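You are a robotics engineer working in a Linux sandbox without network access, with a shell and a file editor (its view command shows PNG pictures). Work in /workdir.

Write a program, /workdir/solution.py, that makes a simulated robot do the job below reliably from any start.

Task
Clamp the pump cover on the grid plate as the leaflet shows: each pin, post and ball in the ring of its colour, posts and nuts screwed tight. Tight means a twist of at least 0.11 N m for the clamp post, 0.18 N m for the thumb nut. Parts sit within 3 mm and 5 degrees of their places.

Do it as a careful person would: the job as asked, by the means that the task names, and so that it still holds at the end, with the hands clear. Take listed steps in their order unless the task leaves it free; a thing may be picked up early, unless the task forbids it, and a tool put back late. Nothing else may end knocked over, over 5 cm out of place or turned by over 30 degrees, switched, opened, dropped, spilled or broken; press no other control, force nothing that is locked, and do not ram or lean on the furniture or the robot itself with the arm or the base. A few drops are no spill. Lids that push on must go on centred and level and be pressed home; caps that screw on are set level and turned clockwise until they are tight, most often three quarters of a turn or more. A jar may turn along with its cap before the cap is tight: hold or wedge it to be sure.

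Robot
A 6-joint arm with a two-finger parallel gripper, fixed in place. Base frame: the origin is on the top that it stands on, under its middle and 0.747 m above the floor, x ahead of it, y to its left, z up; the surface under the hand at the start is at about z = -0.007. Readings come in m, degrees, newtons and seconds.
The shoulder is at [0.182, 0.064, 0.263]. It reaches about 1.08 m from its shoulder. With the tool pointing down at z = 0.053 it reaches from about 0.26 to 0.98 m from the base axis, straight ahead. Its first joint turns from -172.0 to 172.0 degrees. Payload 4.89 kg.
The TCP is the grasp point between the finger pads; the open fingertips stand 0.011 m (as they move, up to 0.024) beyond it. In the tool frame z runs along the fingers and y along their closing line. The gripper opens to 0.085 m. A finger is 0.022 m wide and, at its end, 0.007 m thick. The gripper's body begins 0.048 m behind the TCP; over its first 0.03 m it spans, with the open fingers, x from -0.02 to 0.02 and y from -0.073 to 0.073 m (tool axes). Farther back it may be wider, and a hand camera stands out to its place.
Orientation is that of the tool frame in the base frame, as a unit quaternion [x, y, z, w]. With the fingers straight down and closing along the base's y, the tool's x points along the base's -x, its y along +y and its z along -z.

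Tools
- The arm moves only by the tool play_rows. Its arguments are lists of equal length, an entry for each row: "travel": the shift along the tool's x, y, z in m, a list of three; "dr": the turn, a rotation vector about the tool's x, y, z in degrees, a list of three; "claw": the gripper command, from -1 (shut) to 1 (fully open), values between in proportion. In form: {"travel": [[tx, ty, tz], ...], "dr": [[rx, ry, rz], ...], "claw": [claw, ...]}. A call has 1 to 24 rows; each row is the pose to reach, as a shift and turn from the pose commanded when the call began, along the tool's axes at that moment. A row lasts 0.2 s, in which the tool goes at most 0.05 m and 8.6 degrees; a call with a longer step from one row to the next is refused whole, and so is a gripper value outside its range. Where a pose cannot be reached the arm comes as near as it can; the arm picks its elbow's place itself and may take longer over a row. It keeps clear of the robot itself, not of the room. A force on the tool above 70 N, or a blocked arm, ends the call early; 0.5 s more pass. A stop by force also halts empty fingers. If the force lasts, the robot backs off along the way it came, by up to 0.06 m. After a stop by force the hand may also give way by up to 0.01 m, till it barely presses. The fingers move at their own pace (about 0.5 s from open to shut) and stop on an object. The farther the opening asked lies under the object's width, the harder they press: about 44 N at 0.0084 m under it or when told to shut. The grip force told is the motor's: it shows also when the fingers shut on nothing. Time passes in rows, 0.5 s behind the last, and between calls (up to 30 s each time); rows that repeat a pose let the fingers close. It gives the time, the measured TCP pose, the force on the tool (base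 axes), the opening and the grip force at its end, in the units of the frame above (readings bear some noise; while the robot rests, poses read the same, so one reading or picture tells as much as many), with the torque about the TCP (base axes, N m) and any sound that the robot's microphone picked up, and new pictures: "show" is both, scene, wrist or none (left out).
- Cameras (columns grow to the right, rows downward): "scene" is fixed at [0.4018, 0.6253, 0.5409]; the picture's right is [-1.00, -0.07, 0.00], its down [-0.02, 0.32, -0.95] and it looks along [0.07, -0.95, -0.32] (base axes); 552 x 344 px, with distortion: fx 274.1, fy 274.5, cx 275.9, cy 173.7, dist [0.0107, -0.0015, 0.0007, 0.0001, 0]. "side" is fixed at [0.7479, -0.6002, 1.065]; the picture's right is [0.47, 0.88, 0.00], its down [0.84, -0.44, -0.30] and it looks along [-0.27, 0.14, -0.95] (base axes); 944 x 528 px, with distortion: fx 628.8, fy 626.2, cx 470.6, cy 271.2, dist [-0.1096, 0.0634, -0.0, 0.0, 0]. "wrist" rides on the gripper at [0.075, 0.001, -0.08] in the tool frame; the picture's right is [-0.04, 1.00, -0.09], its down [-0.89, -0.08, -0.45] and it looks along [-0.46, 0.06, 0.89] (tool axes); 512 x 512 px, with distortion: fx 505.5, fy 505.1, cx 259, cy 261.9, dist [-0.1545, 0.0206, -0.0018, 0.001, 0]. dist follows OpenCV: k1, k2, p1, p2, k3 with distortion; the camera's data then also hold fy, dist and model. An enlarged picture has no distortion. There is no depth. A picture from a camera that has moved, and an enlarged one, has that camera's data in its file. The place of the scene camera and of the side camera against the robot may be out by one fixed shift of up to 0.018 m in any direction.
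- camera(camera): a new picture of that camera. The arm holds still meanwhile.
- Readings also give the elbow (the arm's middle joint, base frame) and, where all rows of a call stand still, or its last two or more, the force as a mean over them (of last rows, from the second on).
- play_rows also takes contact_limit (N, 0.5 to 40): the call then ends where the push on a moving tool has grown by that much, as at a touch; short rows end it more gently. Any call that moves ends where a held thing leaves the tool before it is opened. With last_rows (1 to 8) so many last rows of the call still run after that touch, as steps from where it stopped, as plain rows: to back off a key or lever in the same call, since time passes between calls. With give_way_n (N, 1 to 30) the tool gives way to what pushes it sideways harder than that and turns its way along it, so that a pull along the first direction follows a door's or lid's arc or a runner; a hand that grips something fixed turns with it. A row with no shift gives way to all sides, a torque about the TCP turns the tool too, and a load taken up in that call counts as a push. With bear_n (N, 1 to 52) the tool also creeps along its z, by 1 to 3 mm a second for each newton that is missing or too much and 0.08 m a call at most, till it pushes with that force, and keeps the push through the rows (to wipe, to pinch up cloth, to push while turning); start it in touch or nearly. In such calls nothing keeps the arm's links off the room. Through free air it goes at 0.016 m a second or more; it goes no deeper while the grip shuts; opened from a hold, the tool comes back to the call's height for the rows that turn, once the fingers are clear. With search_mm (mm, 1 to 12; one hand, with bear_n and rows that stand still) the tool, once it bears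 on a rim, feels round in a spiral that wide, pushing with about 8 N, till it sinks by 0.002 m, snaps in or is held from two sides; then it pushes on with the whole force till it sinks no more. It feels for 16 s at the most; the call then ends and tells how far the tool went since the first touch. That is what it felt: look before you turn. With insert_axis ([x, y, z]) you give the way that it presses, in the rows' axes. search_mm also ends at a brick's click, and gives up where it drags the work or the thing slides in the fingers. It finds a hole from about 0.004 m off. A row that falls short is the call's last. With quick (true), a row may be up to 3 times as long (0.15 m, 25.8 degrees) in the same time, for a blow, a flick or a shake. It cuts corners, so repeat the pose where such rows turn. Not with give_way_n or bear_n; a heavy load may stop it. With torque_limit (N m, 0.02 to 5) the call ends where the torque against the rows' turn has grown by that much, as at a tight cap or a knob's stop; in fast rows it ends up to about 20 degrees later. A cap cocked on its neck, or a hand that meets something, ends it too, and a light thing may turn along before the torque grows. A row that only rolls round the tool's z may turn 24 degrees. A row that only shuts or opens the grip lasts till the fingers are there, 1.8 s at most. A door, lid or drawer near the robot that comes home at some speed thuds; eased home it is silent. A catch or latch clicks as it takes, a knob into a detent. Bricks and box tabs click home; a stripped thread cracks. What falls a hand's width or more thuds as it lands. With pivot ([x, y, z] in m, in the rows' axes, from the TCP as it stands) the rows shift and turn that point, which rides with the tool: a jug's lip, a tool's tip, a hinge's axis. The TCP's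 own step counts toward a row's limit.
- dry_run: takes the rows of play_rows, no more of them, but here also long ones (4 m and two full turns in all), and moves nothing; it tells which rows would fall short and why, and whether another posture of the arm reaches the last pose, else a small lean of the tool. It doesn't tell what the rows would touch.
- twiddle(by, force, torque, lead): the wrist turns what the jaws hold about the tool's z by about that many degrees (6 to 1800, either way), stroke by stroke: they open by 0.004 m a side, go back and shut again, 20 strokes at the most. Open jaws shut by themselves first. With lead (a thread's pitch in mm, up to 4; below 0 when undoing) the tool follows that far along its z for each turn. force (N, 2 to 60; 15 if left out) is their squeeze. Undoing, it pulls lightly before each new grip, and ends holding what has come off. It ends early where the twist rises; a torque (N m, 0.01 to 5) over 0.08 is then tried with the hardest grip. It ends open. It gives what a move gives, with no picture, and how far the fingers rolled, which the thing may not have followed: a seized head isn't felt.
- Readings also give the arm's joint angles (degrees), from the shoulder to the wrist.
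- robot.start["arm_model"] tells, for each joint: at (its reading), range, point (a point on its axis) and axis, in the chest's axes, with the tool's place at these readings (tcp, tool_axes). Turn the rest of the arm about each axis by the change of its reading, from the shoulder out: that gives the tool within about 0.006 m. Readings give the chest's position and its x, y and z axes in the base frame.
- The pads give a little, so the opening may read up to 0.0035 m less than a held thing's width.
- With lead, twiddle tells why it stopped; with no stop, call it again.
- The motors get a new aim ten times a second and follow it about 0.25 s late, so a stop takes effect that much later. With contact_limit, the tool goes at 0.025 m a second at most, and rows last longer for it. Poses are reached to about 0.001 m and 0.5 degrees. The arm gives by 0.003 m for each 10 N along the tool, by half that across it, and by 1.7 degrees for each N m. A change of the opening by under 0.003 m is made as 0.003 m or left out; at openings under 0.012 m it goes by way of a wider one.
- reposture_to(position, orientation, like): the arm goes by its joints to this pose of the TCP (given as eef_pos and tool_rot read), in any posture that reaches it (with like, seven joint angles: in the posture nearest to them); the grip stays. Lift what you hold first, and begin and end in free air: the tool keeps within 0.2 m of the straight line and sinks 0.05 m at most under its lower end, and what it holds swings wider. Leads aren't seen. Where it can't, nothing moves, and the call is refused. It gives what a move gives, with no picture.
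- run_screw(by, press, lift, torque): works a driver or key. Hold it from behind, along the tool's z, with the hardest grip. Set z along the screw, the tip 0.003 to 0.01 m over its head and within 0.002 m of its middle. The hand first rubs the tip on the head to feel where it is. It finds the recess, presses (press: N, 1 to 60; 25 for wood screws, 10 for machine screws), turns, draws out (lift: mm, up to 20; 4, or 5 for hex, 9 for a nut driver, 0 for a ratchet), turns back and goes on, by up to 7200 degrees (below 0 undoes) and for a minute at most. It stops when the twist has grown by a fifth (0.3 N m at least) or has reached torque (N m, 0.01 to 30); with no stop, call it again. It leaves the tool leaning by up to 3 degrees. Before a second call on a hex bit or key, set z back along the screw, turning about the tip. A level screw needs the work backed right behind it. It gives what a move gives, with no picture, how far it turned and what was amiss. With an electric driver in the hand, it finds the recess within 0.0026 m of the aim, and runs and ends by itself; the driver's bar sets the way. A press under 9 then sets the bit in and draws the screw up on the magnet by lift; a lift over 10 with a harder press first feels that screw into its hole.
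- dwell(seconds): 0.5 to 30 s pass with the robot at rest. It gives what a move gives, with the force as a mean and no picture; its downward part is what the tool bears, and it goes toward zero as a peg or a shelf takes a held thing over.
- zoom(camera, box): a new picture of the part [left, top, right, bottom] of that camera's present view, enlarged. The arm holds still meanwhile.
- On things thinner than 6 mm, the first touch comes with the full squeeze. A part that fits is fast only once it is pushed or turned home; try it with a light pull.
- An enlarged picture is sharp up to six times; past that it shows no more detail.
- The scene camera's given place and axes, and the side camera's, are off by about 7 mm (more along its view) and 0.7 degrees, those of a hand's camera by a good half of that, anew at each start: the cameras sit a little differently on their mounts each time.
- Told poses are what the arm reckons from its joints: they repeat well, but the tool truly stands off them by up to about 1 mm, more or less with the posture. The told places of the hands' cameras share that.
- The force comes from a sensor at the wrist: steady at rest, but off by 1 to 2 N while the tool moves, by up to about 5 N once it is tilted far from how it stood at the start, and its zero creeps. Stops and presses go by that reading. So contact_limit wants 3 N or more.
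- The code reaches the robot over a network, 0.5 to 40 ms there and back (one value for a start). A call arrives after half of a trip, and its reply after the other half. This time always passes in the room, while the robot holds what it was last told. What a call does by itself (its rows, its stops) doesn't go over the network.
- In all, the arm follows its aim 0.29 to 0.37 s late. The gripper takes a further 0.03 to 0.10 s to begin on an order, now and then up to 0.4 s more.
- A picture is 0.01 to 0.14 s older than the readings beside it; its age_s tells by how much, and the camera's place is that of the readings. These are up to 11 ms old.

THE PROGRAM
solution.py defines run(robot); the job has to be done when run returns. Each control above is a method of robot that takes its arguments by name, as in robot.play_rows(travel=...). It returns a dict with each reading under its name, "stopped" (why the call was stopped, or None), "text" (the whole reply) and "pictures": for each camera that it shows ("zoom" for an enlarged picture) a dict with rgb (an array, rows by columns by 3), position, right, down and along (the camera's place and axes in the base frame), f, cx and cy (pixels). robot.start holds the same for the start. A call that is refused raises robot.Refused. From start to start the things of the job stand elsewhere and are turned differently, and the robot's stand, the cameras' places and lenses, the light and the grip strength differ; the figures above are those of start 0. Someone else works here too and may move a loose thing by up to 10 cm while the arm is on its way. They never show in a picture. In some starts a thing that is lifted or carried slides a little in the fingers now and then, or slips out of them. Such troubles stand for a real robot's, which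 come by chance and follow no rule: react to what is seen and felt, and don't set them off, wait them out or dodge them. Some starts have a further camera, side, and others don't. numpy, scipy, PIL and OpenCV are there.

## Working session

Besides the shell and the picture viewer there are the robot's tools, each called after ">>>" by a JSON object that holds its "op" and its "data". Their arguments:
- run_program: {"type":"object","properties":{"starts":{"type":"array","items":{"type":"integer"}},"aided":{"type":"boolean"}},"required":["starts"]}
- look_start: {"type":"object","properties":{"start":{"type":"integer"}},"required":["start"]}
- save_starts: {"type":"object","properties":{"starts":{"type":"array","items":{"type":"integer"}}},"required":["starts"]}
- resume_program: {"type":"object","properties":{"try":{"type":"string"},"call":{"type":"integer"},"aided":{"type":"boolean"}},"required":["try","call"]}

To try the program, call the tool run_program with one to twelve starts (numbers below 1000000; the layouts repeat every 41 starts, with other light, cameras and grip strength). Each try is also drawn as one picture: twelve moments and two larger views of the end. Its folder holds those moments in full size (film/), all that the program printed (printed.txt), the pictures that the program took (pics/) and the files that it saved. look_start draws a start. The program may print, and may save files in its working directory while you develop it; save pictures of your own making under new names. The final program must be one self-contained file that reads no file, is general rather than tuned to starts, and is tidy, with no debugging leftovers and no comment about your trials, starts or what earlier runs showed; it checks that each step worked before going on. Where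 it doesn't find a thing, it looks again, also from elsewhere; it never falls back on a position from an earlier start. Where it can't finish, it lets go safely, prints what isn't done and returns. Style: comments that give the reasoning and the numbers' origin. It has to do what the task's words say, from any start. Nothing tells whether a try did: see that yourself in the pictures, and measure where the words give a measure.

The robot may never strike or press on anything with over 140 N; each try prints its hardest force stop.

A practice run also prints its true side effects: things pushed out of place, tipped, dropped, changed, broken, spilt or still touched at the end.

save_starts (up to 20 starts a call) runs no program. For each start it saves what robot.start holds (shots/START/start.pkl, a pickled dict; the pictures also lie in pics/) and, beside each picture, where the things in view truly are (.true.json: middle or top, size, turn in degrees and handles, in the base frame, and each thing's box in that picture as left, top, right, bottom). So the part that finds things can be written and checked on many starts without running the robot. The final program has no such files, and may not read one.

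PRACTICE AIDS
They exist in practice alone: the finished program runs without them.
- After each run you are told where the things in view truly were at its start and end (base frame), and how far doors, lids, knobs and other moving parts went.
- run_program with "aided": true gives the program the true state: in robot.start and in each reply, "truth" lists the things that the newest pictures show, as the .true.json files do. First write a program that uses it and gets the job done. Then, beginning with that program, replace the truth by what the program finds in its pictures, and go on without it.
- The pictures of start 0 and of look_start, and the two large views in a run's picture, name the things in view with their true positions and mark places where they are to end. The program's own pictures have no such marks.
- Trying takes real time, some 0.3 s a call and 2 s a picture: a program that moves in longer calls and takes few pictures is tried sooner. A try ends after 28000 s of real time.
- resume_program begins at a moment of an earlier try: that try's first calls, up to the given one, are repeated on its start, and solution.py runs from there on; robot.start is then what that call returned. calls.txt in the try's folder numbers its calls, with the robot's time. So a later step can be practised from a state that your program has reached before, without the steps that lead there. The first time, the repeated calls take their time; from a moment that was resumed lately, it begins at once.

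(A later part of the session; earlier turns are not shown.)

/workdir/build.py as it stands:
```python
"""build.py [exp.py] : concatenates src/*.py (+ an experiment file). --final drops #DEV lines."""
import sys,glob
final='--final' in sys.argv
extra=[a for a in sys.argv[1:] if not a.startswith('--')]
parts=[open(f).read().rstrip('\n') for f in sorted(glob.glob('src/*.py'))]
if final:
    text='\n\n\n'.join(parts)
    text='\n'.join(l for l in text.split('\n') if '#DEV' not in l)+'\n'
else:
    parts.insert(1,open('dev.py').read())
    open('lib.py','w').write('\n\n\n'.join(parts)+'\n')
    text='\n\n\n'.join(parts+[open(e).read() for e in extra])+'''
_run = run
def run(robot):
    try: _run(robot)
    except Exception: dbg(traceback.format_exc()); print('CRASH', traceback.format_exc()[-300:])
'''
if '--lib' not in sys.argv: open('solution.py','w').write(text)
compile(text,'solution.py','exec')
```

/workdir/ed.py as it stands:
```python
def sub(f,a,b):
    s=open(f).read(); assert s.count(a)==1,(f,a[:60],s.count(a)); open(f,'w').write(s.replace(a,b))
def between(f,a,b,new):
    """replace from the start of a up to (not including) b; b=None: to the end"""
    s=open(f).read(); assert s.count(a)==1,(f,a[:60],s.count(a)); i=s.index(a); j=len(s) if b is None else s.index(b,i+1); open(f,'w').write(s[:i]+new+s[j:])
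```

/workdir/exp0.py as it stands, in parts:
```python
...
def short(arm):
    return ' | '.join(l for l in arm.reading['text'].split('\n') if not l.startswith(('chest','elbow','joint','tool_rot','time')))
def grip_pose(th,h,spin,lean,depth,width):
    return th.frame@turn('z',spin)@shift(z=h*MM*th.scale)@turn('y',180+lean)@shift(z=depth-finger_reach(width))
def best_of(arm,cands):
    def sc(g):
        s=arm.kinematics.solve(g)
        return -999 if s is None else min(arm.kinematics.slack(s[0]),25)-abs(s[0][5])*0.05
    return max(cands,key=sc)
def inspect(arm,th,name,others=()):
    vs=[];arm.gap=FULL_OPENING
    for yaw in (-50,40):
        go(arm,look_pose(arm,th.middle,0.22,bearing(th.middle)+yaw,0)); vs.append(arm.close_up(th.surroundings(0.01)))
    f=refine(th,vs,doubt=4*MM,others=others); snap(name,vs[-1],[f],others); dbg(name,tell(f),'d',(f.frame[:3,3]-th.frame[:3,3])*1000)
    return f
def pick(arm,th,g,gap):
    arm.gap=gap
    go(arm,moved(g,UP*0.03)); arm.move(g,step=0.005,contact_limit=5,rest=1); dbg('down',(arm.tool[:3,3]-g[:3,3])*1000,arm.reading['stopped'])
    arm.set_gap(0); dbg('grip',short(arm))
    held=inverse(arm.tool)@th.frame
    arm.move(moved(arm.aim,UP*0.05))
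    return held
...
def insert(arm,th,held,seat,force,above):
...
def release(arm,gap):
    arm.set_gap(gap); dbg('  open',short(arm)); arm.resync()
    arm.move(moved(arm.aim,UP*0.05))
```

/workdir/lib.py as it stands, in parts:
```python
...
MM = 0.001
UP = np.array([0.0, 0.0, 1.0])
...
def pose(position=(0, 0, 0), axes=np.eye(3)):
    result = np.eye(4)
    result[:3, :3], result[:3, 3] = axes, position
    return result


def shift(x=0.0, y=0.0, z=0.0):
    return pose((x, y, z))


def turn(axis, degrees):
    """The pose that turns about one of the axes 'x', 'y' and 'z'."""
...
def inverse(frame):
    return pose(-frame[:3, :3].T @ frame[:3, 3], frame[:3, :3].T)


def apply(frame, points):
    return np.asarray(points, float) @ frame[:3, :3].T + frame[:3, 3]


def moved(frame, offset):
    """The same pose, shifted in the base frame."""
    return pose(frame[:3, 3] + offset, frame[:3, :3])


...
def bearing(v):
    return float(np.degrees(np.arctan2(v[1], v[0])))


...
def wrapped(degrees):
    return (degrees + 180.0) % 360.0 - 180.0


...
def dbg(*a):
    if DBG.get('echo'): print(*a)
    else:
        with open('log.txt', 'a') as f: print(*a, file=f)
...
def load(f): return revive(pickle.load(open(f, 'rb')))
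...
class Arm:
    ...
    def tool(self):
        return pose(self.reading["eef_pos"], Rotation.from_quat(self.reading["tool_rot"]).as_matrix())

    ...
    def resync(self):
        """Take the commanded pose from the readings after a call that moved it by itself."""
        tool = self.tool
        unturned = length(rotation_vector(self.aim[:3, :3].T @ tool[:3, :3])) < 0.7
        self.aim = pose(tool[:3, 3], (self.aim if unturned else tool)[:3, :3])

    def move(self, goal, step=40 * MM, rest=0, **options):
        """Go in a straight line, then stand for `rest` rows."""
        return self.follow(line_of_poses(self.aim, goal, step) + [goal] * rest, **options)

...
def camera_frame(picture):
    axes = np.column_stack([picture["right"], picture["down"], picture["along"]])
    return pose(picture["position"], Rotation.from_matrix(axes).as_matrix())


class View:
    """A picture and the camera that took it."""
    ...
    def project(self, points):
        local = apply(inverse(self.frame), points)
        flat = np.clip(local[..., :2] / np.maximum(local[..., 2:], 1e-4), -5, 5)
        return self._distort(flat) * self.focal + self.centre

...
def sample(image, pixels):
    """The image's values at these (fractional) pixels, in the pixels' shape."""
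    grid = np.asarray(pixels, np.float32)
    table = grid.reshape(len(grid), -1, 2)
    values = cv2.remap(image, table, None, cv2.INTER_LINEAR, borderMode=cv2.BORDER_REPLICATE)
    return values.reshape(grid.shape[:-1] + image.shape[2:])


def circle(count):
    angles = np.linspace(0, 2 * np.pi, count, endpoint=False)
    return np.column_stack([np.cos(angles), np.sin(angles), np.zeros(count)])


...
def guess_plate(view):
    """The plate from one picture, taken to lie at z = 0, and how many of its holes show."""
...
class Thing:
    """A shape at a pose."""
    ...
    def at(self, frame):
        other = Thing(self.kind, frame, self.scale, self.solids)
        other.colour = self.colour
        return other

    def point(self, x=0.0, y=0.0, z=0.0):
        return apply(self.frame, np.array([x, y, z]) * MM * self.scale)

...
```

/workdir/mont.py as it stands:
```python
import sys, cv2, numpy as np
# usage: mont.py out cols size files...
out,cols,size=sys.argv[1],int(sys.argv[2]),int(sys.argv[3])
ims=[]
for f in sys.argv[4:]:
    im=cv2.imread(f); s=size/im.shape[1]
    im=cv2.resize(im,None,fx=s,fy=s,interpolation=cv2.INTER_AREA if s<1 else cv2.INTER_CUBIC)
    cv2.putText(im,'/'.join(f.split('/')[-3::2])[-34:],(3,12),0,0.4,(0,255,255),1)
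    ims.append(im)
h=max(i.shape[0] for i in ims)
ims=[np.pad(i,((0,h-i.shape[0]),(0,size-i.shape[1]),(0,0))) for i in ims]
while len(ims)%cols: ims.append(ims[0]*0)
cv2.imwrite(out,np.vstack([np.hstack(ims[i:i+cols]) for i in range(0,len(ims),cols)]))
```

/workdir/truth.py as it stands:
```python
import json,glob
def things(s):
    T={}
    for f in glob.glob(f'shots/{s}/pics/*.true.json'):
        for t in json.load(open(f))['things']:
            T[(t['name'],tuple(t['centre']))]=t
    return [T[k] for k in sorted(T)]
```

```bash
cd /workdir && tail -n +18 runs/012_start1/log.txt; python3 mont.py view/a.png 4 400 runs/012_start1/o*.jpg
```

```text
lying post/None o=[378.7  -2.8   1.9] tilt=89.0 az=-118 yaw=-117.6 sup=0.83 d [0.0792 0.0849 0.8444]
down [-0.2786 -0.1653 -0.0223] None
grip eef_pos: [0.3648, -0.0284, 0.0193] | ft_force: [-0.1, 0.0, -1.2] | mean force: [0.26, -0.1, -1.56] | ft_torque: [0.18, 0.03, 0.02] | opening: 0.0204 | grasp_force: 66.2
in hand post [-1.1067 -0.0593  1.0174] [-0.007  -0.7194  0.0073] 0.6829268292682927
   hover [0.6426 0.098  8.9974] eef_pos: [0.5192, -0.1321, 0.0429] | ft_force: [-0.8, -0.9, 1.3] | ft_torque: [0.23, -0.07, 0.14] | opening: 0.0204 | grasp_force: 65.6
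   touch [ 0.1345 -0.2246  7.0505] eef_pos: [0.5187, -0.1325, 0.041] | ft_force: [0.0, -0.8, 2.3] | ft_torque: [0.27, -0.02, 0.13] | opening: 0.0204 | grasp_force: 66.2 | stopped in row 4: the force on the tool changed by as much as was asked; the commanded pose now lies on the row's line, as far along as the tool got
   bear [ 0.217  -0.2877  7.3267] eef_pos: [0.5193, -0.1323, 0.0412] | ft_force: [0.6, -1.5, 2.1] | mean force: [-0.12, -0.79, 7.2] | ft_torque: [0.26, 0.05, 0.03] | opening: 0.0204 | grasp_force: 66.0 | the tool went since the first touch: [0.0005, 0.0001, 0.0] | stopped in row 8: it sank and bears again, or is held from two sides; the commanded pose is now the measured one
  open eef_pos: [0.5193, -0.1323, 0.0411] | ft_force: [0.3, -1.3, 1.3] | mean force: [0.36, -1.38, 1.35] | ft_torque: [0.25, 0.03, 0.04] | opening: 0.0316 | grasp_force: 0.1
set post/None o=[ 523.5 -149.4   11. ] tilt=0.2 az=151 yaw=-75.0 sup=0.88 d [0.1439 0.2628 3.6826]
tw 142.8 eef_pos: [0.5233, -0.1494, 0.0384] | ft_force: [0.0, 0.1, 0.3] | mean force: [-0.11, 0.31, 0.39] | ft_torque: [0.0, -0.01, 0.0] | opening: 0.0296 | grasp_force: 0.0 | fingers rolled: 1050.0 | strokes: 7 [-33.6, 28.6, 0.0, 126.2, 154.6, 90.5, 146.8] [] None
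tw 197.3 eef_pos: [0.5236, -0.1497, 0.0356] | ft_force: [0.4, 0.5, 0.0] | mean force: [0.43, 0.52, -0.1] | ft_torque: [-0.08, 0.05, 0.0] | opening: 0.0296 | grasp_force: 0.1 | fingers rolled: 600.0 | strokes: 6 | stopped: the twist at the wrist rose to the torque asked for [-33.7, 29.1, 0.0, 125.9, 154.1, 90.3, -5.3] [] the twist at the wrist rose to the torque asked for
tight post/None o=[ 523.3 -149.5    4.3] tilt=0.6 az=-2 yaw=-75.0 sup=0.87 d [-0.0988  0.1627 -0.0134]
lying post/None o=[ 414.4 -222.7    1.6] tilt=90.6 az=58 yaw=-121.6 sup=0.83 d [-0.7731  0.6408  0.5967]
down [-0.3747  0.5449  0.301 ] None
grip eef_pos: [0.4295, -0.1974, 0.0187] | ft_force: [-1.1, 0.5, 2.4] | mean force: [-1.15, 0.5, 2.08] | ft_torque: [0.07, -0.26, 0.14] | opening: 0.0204 | grasp_force: 65.6
in hand post [ 0.0409  0.4817 -0.2714] [ 0.0069 -0.3384 -0.0058] 0.717948717948718
   hover [0.5798 0.0484 8.8361] eef_pos: [0.6752, -0.1174, 0.0424] | ft_force: [-0.6, -1.1, -0.9] | ft_torque: [0.1, -0.08, 0.16] | opening: 0.0204 | grasp_force: 65.7
   touch [-0.03   -0.4563  7.0326] eef_pos: [0.6746, -0.1179, 0.0406] | ft_force: [-0.5, -2.1, 0.4] | ft_torque: [0.17, 0.01, 0.17] | opening: 0.0204 | grasp_force: 65.9 | stopped in row 4: the force on the tool changed by as much as was asked; the commanded pose now lies on the row's line, as far along as the tool got
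   bear [-0.0342 -0.5006  7.0841] eef_pos: [0.6747, -0.1176, 0.0406] | ft_force: [0.4, -0.9, 0.4] | mean force: [-0.64, -2.31, 5.49] | ft_torque: [0.12, -0.01, 0.15] | opening: 0.0204 | grasp_force: 65.9 | the tool went since the first touch: [0.0001, 0.0003, 0.0] | stopped in row 8: it sank and bears again, or is held from two sides; the commanded pose is now the measured one
  open eef_pos: [0.6747, -0.1176, 0.0405] | ft_force: [0.0, -1.5, 0.0] | mean force: [0.07, -1.28, 0.08] | ft_torque: [0.16, 0.01, 0.16] | opening: 0.0324 | grasp_force: 0.1
set post/None o=[ 689.7 -126.3   10.9] tilt=0.7 az=151 yaw=-30.0 sup=0.89 d [ 0.3806 -0.1957  3.5666]
tw 316.2 eef_pos: [0.6892, -0.1266, 0.0389] | ft_force: [-0.1, 0.5, -0.2] | mean force: [-0.16, 0.39, -0.25] | ft_torque: [-0.09, -0.04, 0.0] | opening: 0.0296 | grasp_force: 0.1 | fingers rolled: 1040.0 | strokes: 7 [-23.2, 41.1, 0.0, 99.2, 139.8, 90.7, 147.1] [] None
tw 372.8 eef_pos: [0.6896, -0.1264, 0.0366] | ft_force: [0.3, 0.1, -0.3] | mean force: [0.39, -0.06, -0.26] | ft_torque: [-0.02, 0.03, 0.0] | opening: 0.0296 | grasp_force: 0.0 | fingers rolled: 626.0 | strokes: 6 | stopped: the twist at the wrist rose to the torque asked for [-23.3, 41.3, 0.0, 99.4, 140.6, 90.1, 0.8] [] the twist at the wrist rose to the torque asked for
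tight post/None o=[ 689.4 -126.2    4.7] tilt=0.1 az=-144 yaw=-30.0 sup=0.89 d [ 0.0122 -0.0917  0.4088]
```

```bash
cd /workdir
python3 - <<'EOF'
from ed import *
s=open('exp3.py').read()
s+='''
    K=lambda k:[t for t in T if t.kind==k]
    done=[]
    for th,h in zip(K('ball')+K('rest pin')+K('locating pin'),(hole(2,-2),hole(0,1),hole(-1,0),hole(1,0))):
        th=inspect(arm,th,'stand'); th=th.at(pose(th.frame[:3,3]))
        g=best_of(arm,[grip_pose(th,8,a,0,0,0.02) for a in range(0,360,15)])
        held=pick(arm,th,g,0.032)
        seat=best_of(arm,[pose(h,plate.frame[:3,:3])@turn('z',a)@turn('z',-bearing(inverse(held)[:3,0]))@inverse(held) for a in (0,180)])@held
        insert(arm,th,held,seat,25,11*MM*s)
        release(arm,0.026)
        done.append(inspect(arm,th.at(seat),'set'))
    th=inspect(arm,K('cover')[0],'cover')
    g=best_of(arm,[grip_pose(th,15,a,0,0,0.03) for a in (0,90,180,270)])
    held=pick(arm,th,g,0.044)
    seat=plate.frame@shift(z=22*MM*s)
    insert(arm,th,held,seat,15,10*MM*s)
    release(arm,0.04)
    inspect(arm,th.at(seat),'set')
    for th,a in zip(K('clamp arm'),(0,180)):
        th=inspect(arm,th,'arm')
        g=best_of(arm,[grip_pose(th.at(th.frame@shift(x=0.016)),1.5,b,0,0,0.02) for b in (0,180)])
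        held=pick(arm,th,g,0.032)
        seat=plate.frame@turn('z',a)@shift(x=-90*MM*s,z=34*MM*s)
        insert(arm,th,held,seat,6,18*MM*s)
        release(arm,0.03)
        inspect(arm,th.at(seat),'set')
    for th,a in zip(K('nut'),(0,180)):
        th=inspect(arm,th,'nut'); th=th.at(pose(th.point(z=19)-UP*19*MM*s))
        g=best_of(arm,[grip_pose(th,8,b,0,0,0.024) for b in range(0,360,15)])
        held=pick(arm,th,g,0.036)
        h=(plate.frame@turn('z',a)@shift(x=-90*MM*s,z=44*MM*s))[:3,3]
        seat=best_of(arm,[pose(h)@turn('z',b)@inverse(held) for b in range(0,360,15)])@held
        held=insert(arm,th,held,seat,6,8*MM*s)
        for i in range(4):
            arm.reading=robot.twiddle(by=1080,force=20,torque=0.3,lead=1.25*s); arm.resync(); dbg('tw',((arm.tool@held)[:3,3]-h)*1000,short(arm))
            if arm.reading['stopped']: break
        arm.gap=0.036
        arm.move(moved(arm.aim,UP*0.05))
        f=inspect(arm,th.at(seat),'tight')
        inspect(arm,Thing('clamp arm',plate.frame@turn('z',a)@shift(x=-90*MM*s,z=34*MM*s),s),'arm',[f])
    dbg(bearing(plate.frame[:3,0]))
'''
open('exp4.py','w').write(s)
sub('exp0.py',"'tool_rot','time')))","'tool_rot','time','eef','ft_force','grasp'))).replace('the force on the tool changed by as much as was asked; the commanded pose now lies on the row\\'s line, as far along as the tool got','CONTACT').replace('; the commanded pose is now the measured one','')")
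EOF
python3 build.py exp0.py exp4.py
```

```text
(no output)
```

>>> {"op": "run_program", "data": {"starts": [1], "aided": true}}

```text
start 1: the program ran to its end; ended at 1189 s after 350 calls; force stops 0; side effects: none; picture: runs/013_start1/film.png
truly, at the start (base frame, m): locating pin middle [0.445, -0.315, 0.011], turned -6.0 degrees; locating pin middle [0.56, -0.019, 0.011], turned 140.0 degrees; rest pin middle [0.45, -0.111, 0.006], turned -110.0 degrees; tooling ball middle [0.248, -0.161, 0.02], turned 114.0 degrees; pump cover middle [0.698, -0.253, 0.004], turned 137.0 degrees; clamp arm middle [0.783, -0.15, -0.004], turned 74.0 degrees; clamp arm middle [0.655, 0.019, -0.004], turned 158.0 degrees; clamp post middle [0.369, -0.021, 0.001], turned -118.0 degrees; thumb nut middle [0.871, -0.014, 0.0], turned -53.0 degrees; clamp post middle [0.426, -0.206, 0.001], turned 58.0 degrees; thumb nut middle [0.769, -0.031, 0.0], turned 64.0 degrees; pin holder middle [0.349, -0.134, 0.0], turned 8.0 degrees
truly, at the end (base frame, m): locating pin middle [0.579, -0.142, 0.014], turned 66.0 degrees; locating pin middle [0.635, -0.134, 0.014], turned 157.0 degrees; rest pin middle [0.603, -0.11, 0.009], turned -72.0 degrees; tooling ball middle [0.248, -0.161, 0.02], turned 114.0 degrees; pump cover middle [0.606, -0.128, 0.038], turned 9.0 degrees; clamp arm middle [0.544, -0.147, 0.041], turned 7.0 degrees; clamp arm middle [0.67, -0.131, 0.041], turned -168.0 degrees; clamp post middle [0.524, -0.15, 0.025], turned -111.0 degrees; thumb nut middle [0.524, -0.15, 0.054], turned -93.0 degrees; clamp post middle [0.69, -0.127, 0.025], turned -68.0 degrees; thumb nut middle [0.69, -0.127, 0.054], turned 62.0 degrees; fixture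 leaflet middle [0.644, 0.19, 0.115], turned 4.0 degrees; pin holder middle [0.349, -0.134, 0.0], turned 8.0 degrees
```

```bash
cd /workdir; tail -n +42 runs/013_start1/log.txt | grep -v -E "^(down|  open)" | cut -c1-260
```

```text
stand ball/None o=[ 248.2 -160.8    1.5] tilt=0.1 az=-47 yaw=114.0 sup=0.89 d [0.1548 0.2359 0.1827]
grip mean force: [0.45, 0.41, 0.36] | ft_torque: [-0.08, 0.04, 0.01] | opening: 0.0
in hand ball [ 0.2545 -0.0408 -0.0583] [-0.0031  0.6704  0.    ] 0.06338028169014084
   hover [-0.7887 -0.0404 11.7417] ft_torque: [-0.03, -0.01, 0.01] | opening: 0.0
   touch [-0.6887 -0.1404 -3.2583] ft_torque: [0.1, 0.01, 0.02] | opening: 0.0
   bear [ -0.6887   0.4596 -82.4583] mean force: [-0.18, -0.1, -0.03] | ft_torque: [0.02, -0.07, 0.02] | opening: 0.0
set ball/None o=[ 672.  -184.9    5.6] tilt=5.7 az=178 yaw=82.9 sup=0.15 d [2.4752 0.3196 1.2947]
stand rest pin/None o=[ 450.2 -110.7    1.8] tilt=0.1 az=-114 yaw=-110.0 sup=0.95 d [0.1775 0.2964 0.9307]
grip mean force: [0.08, -0.08, 0.99] | ft_torque: [0.01, -0.01, -0.01] | opening: 0.0164
in hand rest pin [-0.1129 -0.6268 -0.0127] [-0.1024  0.0056  0.0001] 0.7802197802197802
   hover [ 0.3658 -0.127  11.8699] ft_torque: [0.01, -0.03, 0.01] | opening: 0.0164
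   touch [0.0658 0.073  0.0699] ft_torque: [0.03, -0.07, 0.0] | opening: 0.0164 | stopped in row 15: CONTACT
   bear [ 0.3825 -0.0064  0.269 ] mean force: [-0.09, -0.03, 7.79] | ft_torque: [0.02, 0.05, 0.05] | opening: 0.0164 | the tool went since the first touch: [0.0007, 0.0002, 0.0]
set rest pin/None o=[ 602.6 -109.9    5. ] tilt=0.1 az=-148 yaw=38.1 sup=0.95 d [0.1725 0.257  0.6621]
stand locating pin/None o=[ 445.3 -314.7    1.7] tilt=0.1 az=-81 yaw=-6.0 sup=0.97 d [0.2774 0.2613 0.4362]
grip mean force: [-0.18, 0.36, -0.09] | ft_torque: [-0.03, -0.02, 0.01] | opening: 0.0164
in hand locating pin [-0.0685 -0.0646  0.3262] [-0.017  -0.1301  0.0001] 0.31851851851851853
   hover [ 0.6259 -0.3035  9.8305] ft_torque: [-0.07, -0.09, 0.02] | opening: 0.0164
   touch [ 0.6753 -0.3626  9.7447] ft_torque: [0.02, -0.04, 0.01] | opening: 0.0164 | stopped in row 4: CONTACT
   bear [ 0.1819 -1.685  -0.3298] mean force: [-0.85, -2.72, 8.53] | ft_torque: [0.0, 0.08, 0.0] | opening: 0.0164 | the tool went since the first touch: [-0.0005, -0.0012, -0.0098] | stopped in row 8: it sank and bears again, or is held from two sides
set locating pin/None o=[ 578.8 -141.4    4.6] tilt=0.0 az=-40 yaw=67.0 sup=0.97 d [0.1213 0.3542 0.255 ]
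stand locating pin/None o=[560.  -18.3   2.1] tilt=0.1 az=-102 yaw=140.0 sup=0.97 d [-0.0373  0.7425  0.8438]
grip mean force: [-0.12, 0.1, 0.48] | ft_torque: [-0.03, 0.02, 0.01] | opening: 0.0168
in hand locating pin [-0.1382 -0.3475  0.1786] [-0.0226 -0.0508  0.0001] 0.8275862068965517
   hover [ 0.3329  0.3009 11.7382] ft_torque: [0.02, -0.03, 0.01] | opening: 0.0164
   touch [-0.0671 -0.0991  0.2382] ft_torque: [0.02, -0.01, 0.01] | opening: 0.0164 | stopped in row 15: CONTACT
   bear [0.368  0.0587 0.2385] mean force: [0.63, -0.6, 7.48] | ft_torque: [0.06, 0.0, 0.03] | opening: 0.0164 | the tool went since the first touch: [0.0006, 0.0001, 0.0]
set locating pin/None o=[ 634.4 -133.9    4.5] tilt=0.1 az=-27 yaw=22.9 sup=0.97 d [0.3986 0.0472 0.1551]
cover cover/None o=[ 705.  -245.1   -8.7] tilt=0.3 az=-65 yaw=137.6 sup=0.88 d [-0.2388  0.142   0.3189]
grip mean force: [0.11, -0.99, 1.36] | ft_torque: [-0.26, -0.12, 0.0] | opening: 0.0296
in hand cover [-0.8698  1.1174  0.2207] [ 0.2403 -0.3484 -0.4262] 0.8907563025210085
   hover [-0.8464  0.5308  7.6314] ft_torque: [0.02, 0.0, 0.0] | opening: 0.0296
   touch [-0.4464  0.0308 -0.0686] ft_torque: [0.02, -0.01, 0.0] | opening: 0.0296 | stopped in row 12: CONTACT
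   bear [ 0.8288 -0.3303 -0.0682] mean force: [-0.12, -0.82, 6.79] | ft_torque: [-0.2, -0.08, -0.13] | opening: 0.0296 | the tool went since the first touch: [0.0009, 0.0001, 0.0001]
set cover/None o=[ 607.  -138.1   24.7] tilt=0.2 az=37 yaw=9.2 sup=0.93 d [ 0.6115 -0.228  -0.1503]
arm clamp arm/None o=[ 777.2 -168.5   -7.9] tilt=1.2 az=-6 yaw=74.1 sup=0.97 d [-0.3168  0.7099  0.7809]
grip mean force: [1.17, -0.46, 3.87] | ft_torque: [-0.02, -0.11, 0.0] | opening: 0.0188
in hand clamp arm [-0.1196  0.6035  0.3133] [-0.0185  0.4993  0.0214] 0.49673202614379086
   hover [-0.2768  0.3558 14.9215] ft_torque: [-0.06, 0.06, 0.01] | opening: 0.0188
   touch [-0.1768  0.4558  0.7215] ft_torque: [-0.04, -0.03, 0.0] | opening: 0.0188 | stopped in row 18: CONTACT
   bear [0.7472 0.9295 0.4886] mean force: [0.94, 0.28, 4.84] | ft_torque: [0.01, -0.14, 0.05] | opening: 0.0184 | the tool went since the first touch: [0.0002, 0.0, 0.0]
set clamp arm/None o=[ 523.5 -148.7   37.2] tilt=0.8 az=47 yaw=5.6 sup=0.93 d [0.0474 0.952  1.1808]
arm clamp arm/None o=[673.   12.   -8.2] tilt=1.2 az=-121 yaw=158.1 sup=0.97 d [-0.5327  0.5406  0.4927]
grip mean force: [0.52, -0.66, 1.69] | ft_torque: [0.03, 0.11, 0.02] | opening: 0.0188
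in hand clamp arm [0.0076 0.3992 0.2424] [0.016  0.0097 0.0381] 0.42857142857142855
   hover [ 0.0719 -0.9103 18.5468] ft_torque: [0.02, 0.04, 0.0] | opening: 0.0188
   touch [ 0.0751 -1.15   15.8467] ft_torque: [0.05, 0.02, -0.01] | opening: 0.0188 | stopped in row 6: CONTACT
   bear [-0.3429 -2.4146  0.5496] mean force: [0.33, -0.96, 4.25] | ft_torque: [0.17, 0.02, -0.01] | opening: 0.0188 | the tool went since the first touch: [-0.0005, -0.0017, -0.0002]
set clamp arm/None o=[ 688.5 -126.6   36.7] tilt=1.0 az=129 yaw=-169.4 sup=0.93 d [-0.7631 -0.5683  0.7478]
nut nut/None o=[871.8 -14.1  -8.8] tilt=1.8 az=160 yaw=-53.0 sup=0.95 d [ 0.7738 -0.1139  0.0709]
grip mean force: [0.28, 0.37, 0.61] | ft_torque: [-0.03, 0.02, 0.01] | opening: 0.0236
in hand nut [-0.5874  0.4095  0.1808] [ 0.0125 -0.8051 -0.0008] 0.7857142857142857
   hover [ 0.3552 -0.401   6.7816] ft_torque: [0.07, -0.13, 0.04] | opening: 0.0236
   touch [ 0.3552 -0.401   6.7816] ft_torque: [0.05, -0.05, 0.03] | opening: 0.0236 | stopped in row 3: CONTACT
   bear [ 0.179  -0.3888  7.136 ] mean force: [1.11, 0.85, 5.56] | ft_torque: [0.07, -0.02, 0.01] | opening: 0.0236 | the tool went since the first touch: [-0.0006, -0.0003, 0.0001] | stopped in row 8: it sank and bears again, or is held from two sides
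tw [-4.0015  0.6514  4.1575] mean force: [0.9, -0.37, -0.1] | ft_torque: [0.06, 0.1, 0.01] | opening: 0.0352 | fingers rolled: 1060.0 | strokes: 7
tw [-3.9826  1.3348  0.7616] mean force: [-0.26, 0.17, 0.07] | ft_torque: [-0.06, -0.05, -0.01] | opening: 0.0348 | fingers rolled: 900.0 | strokes: 6
tw [ 2.4319 -2.7889 -0.1624] mean force: [-0.14, 0.13, -0.19] | ft_torque: [0.0, -0.05, 0.0] | opening: 0.0352 | fingers rolled: 200.0 | strokes: 4 | stopped: the twist at the wrist rose to the torque asked for
tight nut/None o=[ 523.7 -149.3   45.7] tilt=0.9 az=-142 yaw=-15.0 sup=0.93 d [0.3094 0.3894 0.4124]
arm clamp arm/None o=[ 523.7 -149.    36.3] tilt=0.5 az=158 yaw=7.5 sup=0.94 d [0.2602 0.6718 0.3359]
nut nut/None o=[769.1 -31.4  -8.3] tilt=0.8 az=157 yaw=64.0 sup=0.95 d [ 0.0564 -0.3829  0.5402]
grip mean force: [0.54, -0.64, 0.57] | ft_torque: [0.09, 0.12, 0.01] | opening: 0.0236
in hand nut [-0.1366 -0.1576  0.6257] [-0.0124 -0.7539 -0.0002] 0.8601398601398601
   hover [-0.091   0.1718  9.2652] mean force: [0.58, 0.14, -0.58] | ft_torque: [0.01, 0.05, 0.01] | opening: 0.0236
   touch [ 0.309  -0.4282  7.1652] ft_torque: [0.05, 0.05, 0.01] | opening: 0.0236 | stopped in row 4: CONTACT
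   bear [ 0.209  -0.4282  7.1652] mean force: [-0.68, -0.41, 5.3] | ft_torque: [0.07, 0.08, 0.02] | opening: 0.0236 | the tool went since the first touch: [-0.0001, 0.0, 0.0] | stopped in row 8: it sank and bears again, or is held from two sides
tw [ 0.1821 -0.3583  3.3616] mean force: [0.48, 0.0, -0.12] | ft_torque: [0.02, 0.01, 0.01] | opening: 0.0352 | fingers rolled: 1040.0 | strokes: 7
tw [-0.0025 -0.4574  0.1606] mean force: [-0.14, 0.1, -0.48] | ft_torque: [0.0, -0.04, 0.0] | opening: 0.0352 | fingers rolled: 900.0 | strokes: 6
tw [-0.0405 -0.4962 -0.038 ] mean force: [0.14, -0.11, 0.11] | ft_torque: [0.01, -0.01, 0.01] | opening: 0.0352 | fingers rolled: 194.0 | strokes: 4 | stopped: the twist at the wrist rose to the torque asked for
tight nut/None o=[ 689.9 -126.5   45.8] tilt=1.9 az=147 yaw=-15.0 sup=0.94 d [ 0.5581 -0.449   0.493 ]
arm clamp arm/None o=[ 688.9 -126.9   36.4] tilt=1.0 az=98 yaw=-168.0 sup=0.96 d [-0.4042 -0.8103  0.3557]
8.09958432389894
```

```bash
cd /workdir && tail -n +42 runs/013_start1/log.txt | grep -E "^(down)" | cut -c1-100; ls runs/013_start1/o*.jpg | xargs -n1 basename | tr '\n' ' '; python3 mont.py view/a.png 4 400 $(ls runs/013_start1/o*.jpg | grep -E "o002|rest_pin|locating|o020|clamp_arm|o028")
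```

```text
down [ 0.039  -0.8221 94.7137] None
down [-0.5827 -0.5106 -0.0577] None
down [ 4.1376 -3.6629 -4.3092] None
down [ 0.1257 -0.4328 -0.0167] None
down [ 1.6077  0.8963 -3.4395] None
down [ 0.3077 -0.3027 -2.5586] None
down [-3.2148  3.2182 -2.3774] stopped in row 7: the force on the tool changed by as much as was ask
down [-2.9459  1.1195 -4.6133] None
down [ 0.0678 -0.3104 -0.4899] None
o001_lying.jpg o002_post.jpg o003_set.jpg o004_tight.jpg o005_lying.jpg o006_post.jpg o007_set.jpg o008_tight.jpg o009_stand.jpg o010_ball.jpg o011_set.jpg o012_stand.jpg o013_rest_pin.jpg o014_set.jpg o015_stand.jpg o016_locating_pin.jpg o017_set.jpg o018_stand.jpg o019_locating_pin.jpg o020_set.jpg o021_cover.jpg o022_cover.jpg o023_set.jpg o024_arm.jpg o025_clamp_arm.jpg o026_set.jpg o027_arm.jpg o028_clamp_arm.jpg o029_set.jpg o030_nut.jpg o031_nut.jpg o032_tight.jpg o033_arm.jpg o034_nut.jpg o035_nut.jpg o036_tight.jpg o037_arm.jpg 
```

View /workdir/view/a.png

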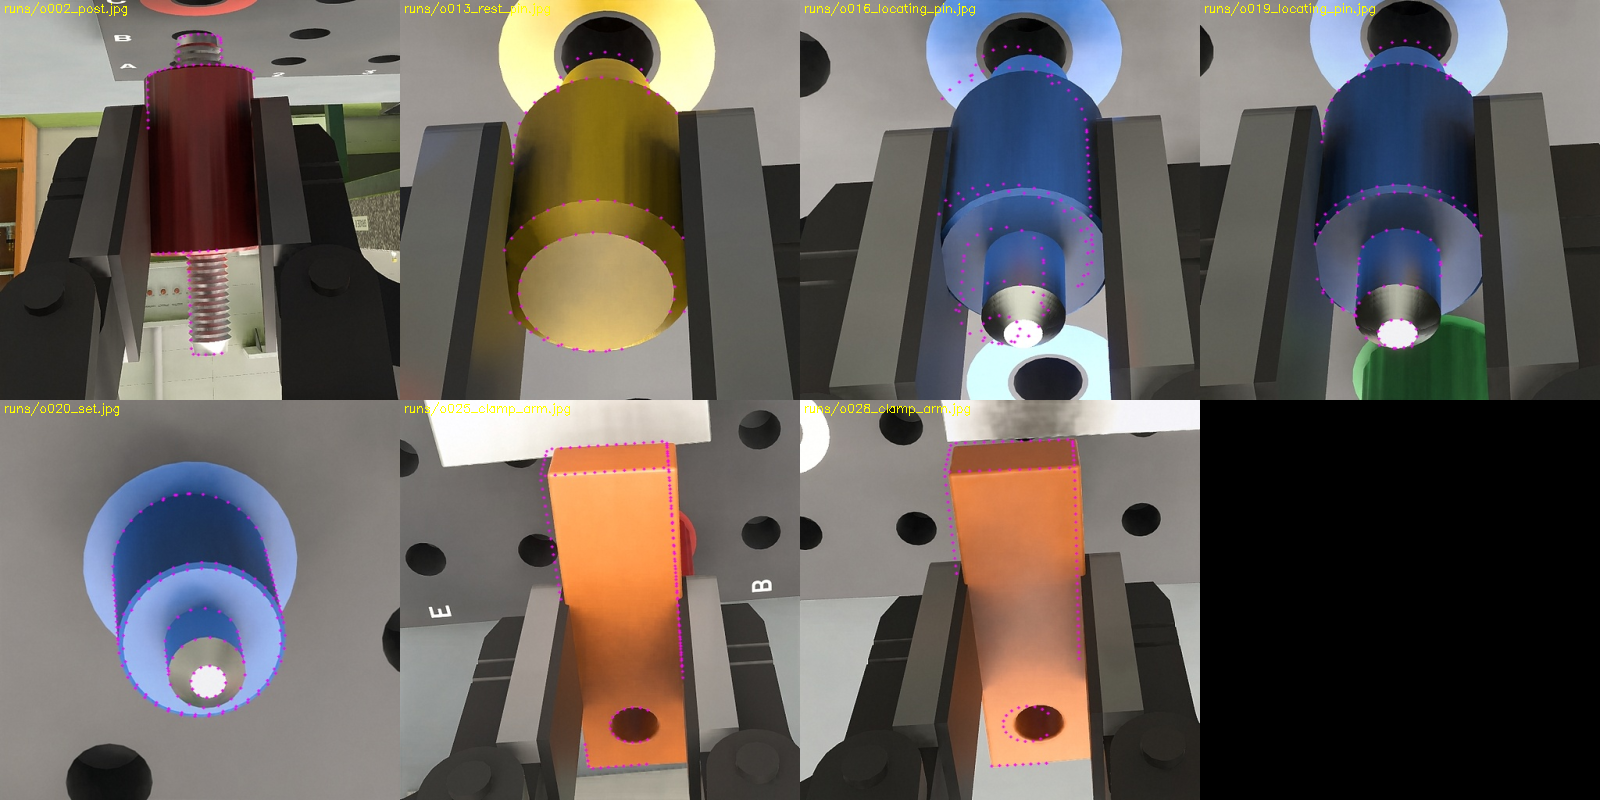

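```bash
cd /workdir
cat > t6.py <<'EOF'
from lib import *
from truth import things
import os
im=np.full((700,900,3),255,np.uint8); im2=im.copy()
U=lambda p:(int(450+p[0]*500),int(400-p[1]*500)); U2=lambda p:(int(200+p[0]*450),int(230-p[1]*450))
for s in range(20):
    best=(None,0)
    for k in (s,s+41):
        if not os.path.exists(f'shots/{k}/start.pkl'): continue
        d=pickle.load(open(f'shots/{k}/start.pkl','rb'))
        for c in ('wrist','side'):
            p=d['pictures'][c]; r=guess_plate(View(p,camera_frame(p)))
            if r[1]>best[1]: best=r
    if best[0] is None: continue
    F=best[0].frame; T=things(s)+things(s+41)
    L=[t for t in T if 'leaflet' in t['name']]
    nut=[t for t in T if 'nut' in t['name']]
    if np.mean([apply(inverse(F),t['centre'])[0] for t in nut])<0: F=F@turn('z',180)
    print(s,best[1],F[:2,3].round(2),round(bearing(F[:3,0])),[(apply(inverse(F),t['centre']).round(2),round(wrapped(t['yaw']-bearing(F[:3,0])))) for t in L[:1]])
    for t in T:
        if 'leaflet' in t['name']:
            c=apply(pose(t['centre'])@turn('z',t['yaw']),np.array([[1,1,0],[1,-1,0],[-1,-1,0],[-1,1,0]])*t['size']/2)
            cv2.polylines(im,[np.array([U(q) for q in apply(inverse(F),c)])],True,(0,150,0)); cv2.polylines(im2,[np.array([U2(q) for q in c])],True,(0,150,0))
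        else:
            col=(0,0,255) if 'post' in t['name'] else (0,0,0) if 'holder' in t['name'] else (255,0,0)
            cv2.circle(im,U(apply(inverse(F),t['centre'])),3,col,-1); cv2.circle(im2,U2(t['centre']),3,col,-1)
    cv2.circle(im,U(inverse(F)[:3,3]),8,(0,0,0),1)
im[::50,::4]=0;im[::4,::50]=0;im2[5::45,::4]=0;im2[::4,20::45]=0;cv2.circle(im2,U2((0,0)),8,(0,0,0),2)
z=cv2.imread(sorted(__import__('glob').glob('runs/005_start0/pics/*zoom.png'))[-1]); 
d=pickle.load(open('shots/2/start.pkl','rb')); p=d['pictures']['side']; v=View(p,camera_frame(p))
xx,yy=np.meshgrid(np.arange(-.35,.35,.001),np.arange(.2,-.25,-.001))
o=sample(v.rgb,v.project(np.dstack([xx,yy,xx*0+0.1])))[...,::-1].copy(); o=(255*(o/255)**.6).astype(np.uint8);o[::50,::4]=(0,0,255);o[::4,::50]=(0,0,255)
low=np.zeros((450,1800,3),np.uint8); z=cv2.resize(z,(490,450)); low[:,:490]=(255*(z/255)**.6); low[:,500:1200]=o
cv2.imwrite('view/a.png',np.vstack([np.hstack([im,im2]),low]))
EOF
python3 t6.py
```

```text
0 35 [ 0.38 -0.5 ] 96 [(array([0.05, 0.33, 0.14]), 10)]
1 35 [ 0.61 -0.13] 8 [(array([0.08, 0.32, 0.12]), -4)]
2 35 [ 0.33 -0.44] -60 [(array([0.04, 0.35, 0.12]), -3)]
3 35 [ 0.55 -0.13] 8 [(array([-0.09,  0.33,  0.12]), -9)]
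4 35 [ 0.57 -0.34] 4 [(array([-0.02,  0.36,  0.12]), -2)]
5 35 [ 0.62 -0.03] 34 [(array([0.05, 0.31, 0.12]), -18)]
6 35 [ 0.62 -0.21] 5 [(array([-0.  ,  0.36,  0.13]), -3)]
7 35 [ 0.55 -0.37] -6 [(array([-0.09,  0.34,  0.13]), 14)]
9 35 [ 0.7  -0.01] 33 [(array([-0.  ,  0.36,  0.12]), 6)]
10 35 [ 0.52 -0.15] 6 [(array([-0.06,  0.31,  0.14]), 2)]
11 35 [ 0.57 -0.34] 2 []
12 35 [ 0.32 -0.58] 86 [(array([0.02, 0.33, 0.14]), -10)]
13 35 [ 0.6  -0.17] 9 [(array([0.07, 0.33, 0.14]), -9)]
14 35 [ 0.51 -0.38] -1 []
15 35 [ 0.5  -0.28] -3 []
16 35 [ 0.5  -0.33] -6 [(array([0.01, 0.31, 0.12]), 1)]
17 35 [ 0.52 -0.4 ] -12 []
18 35 [ 0.42 -0.46] -14 [(array([0.11, 0.33, 0.12]), 8)]
19 35 [ 0.64 -0.13] 12 []
```

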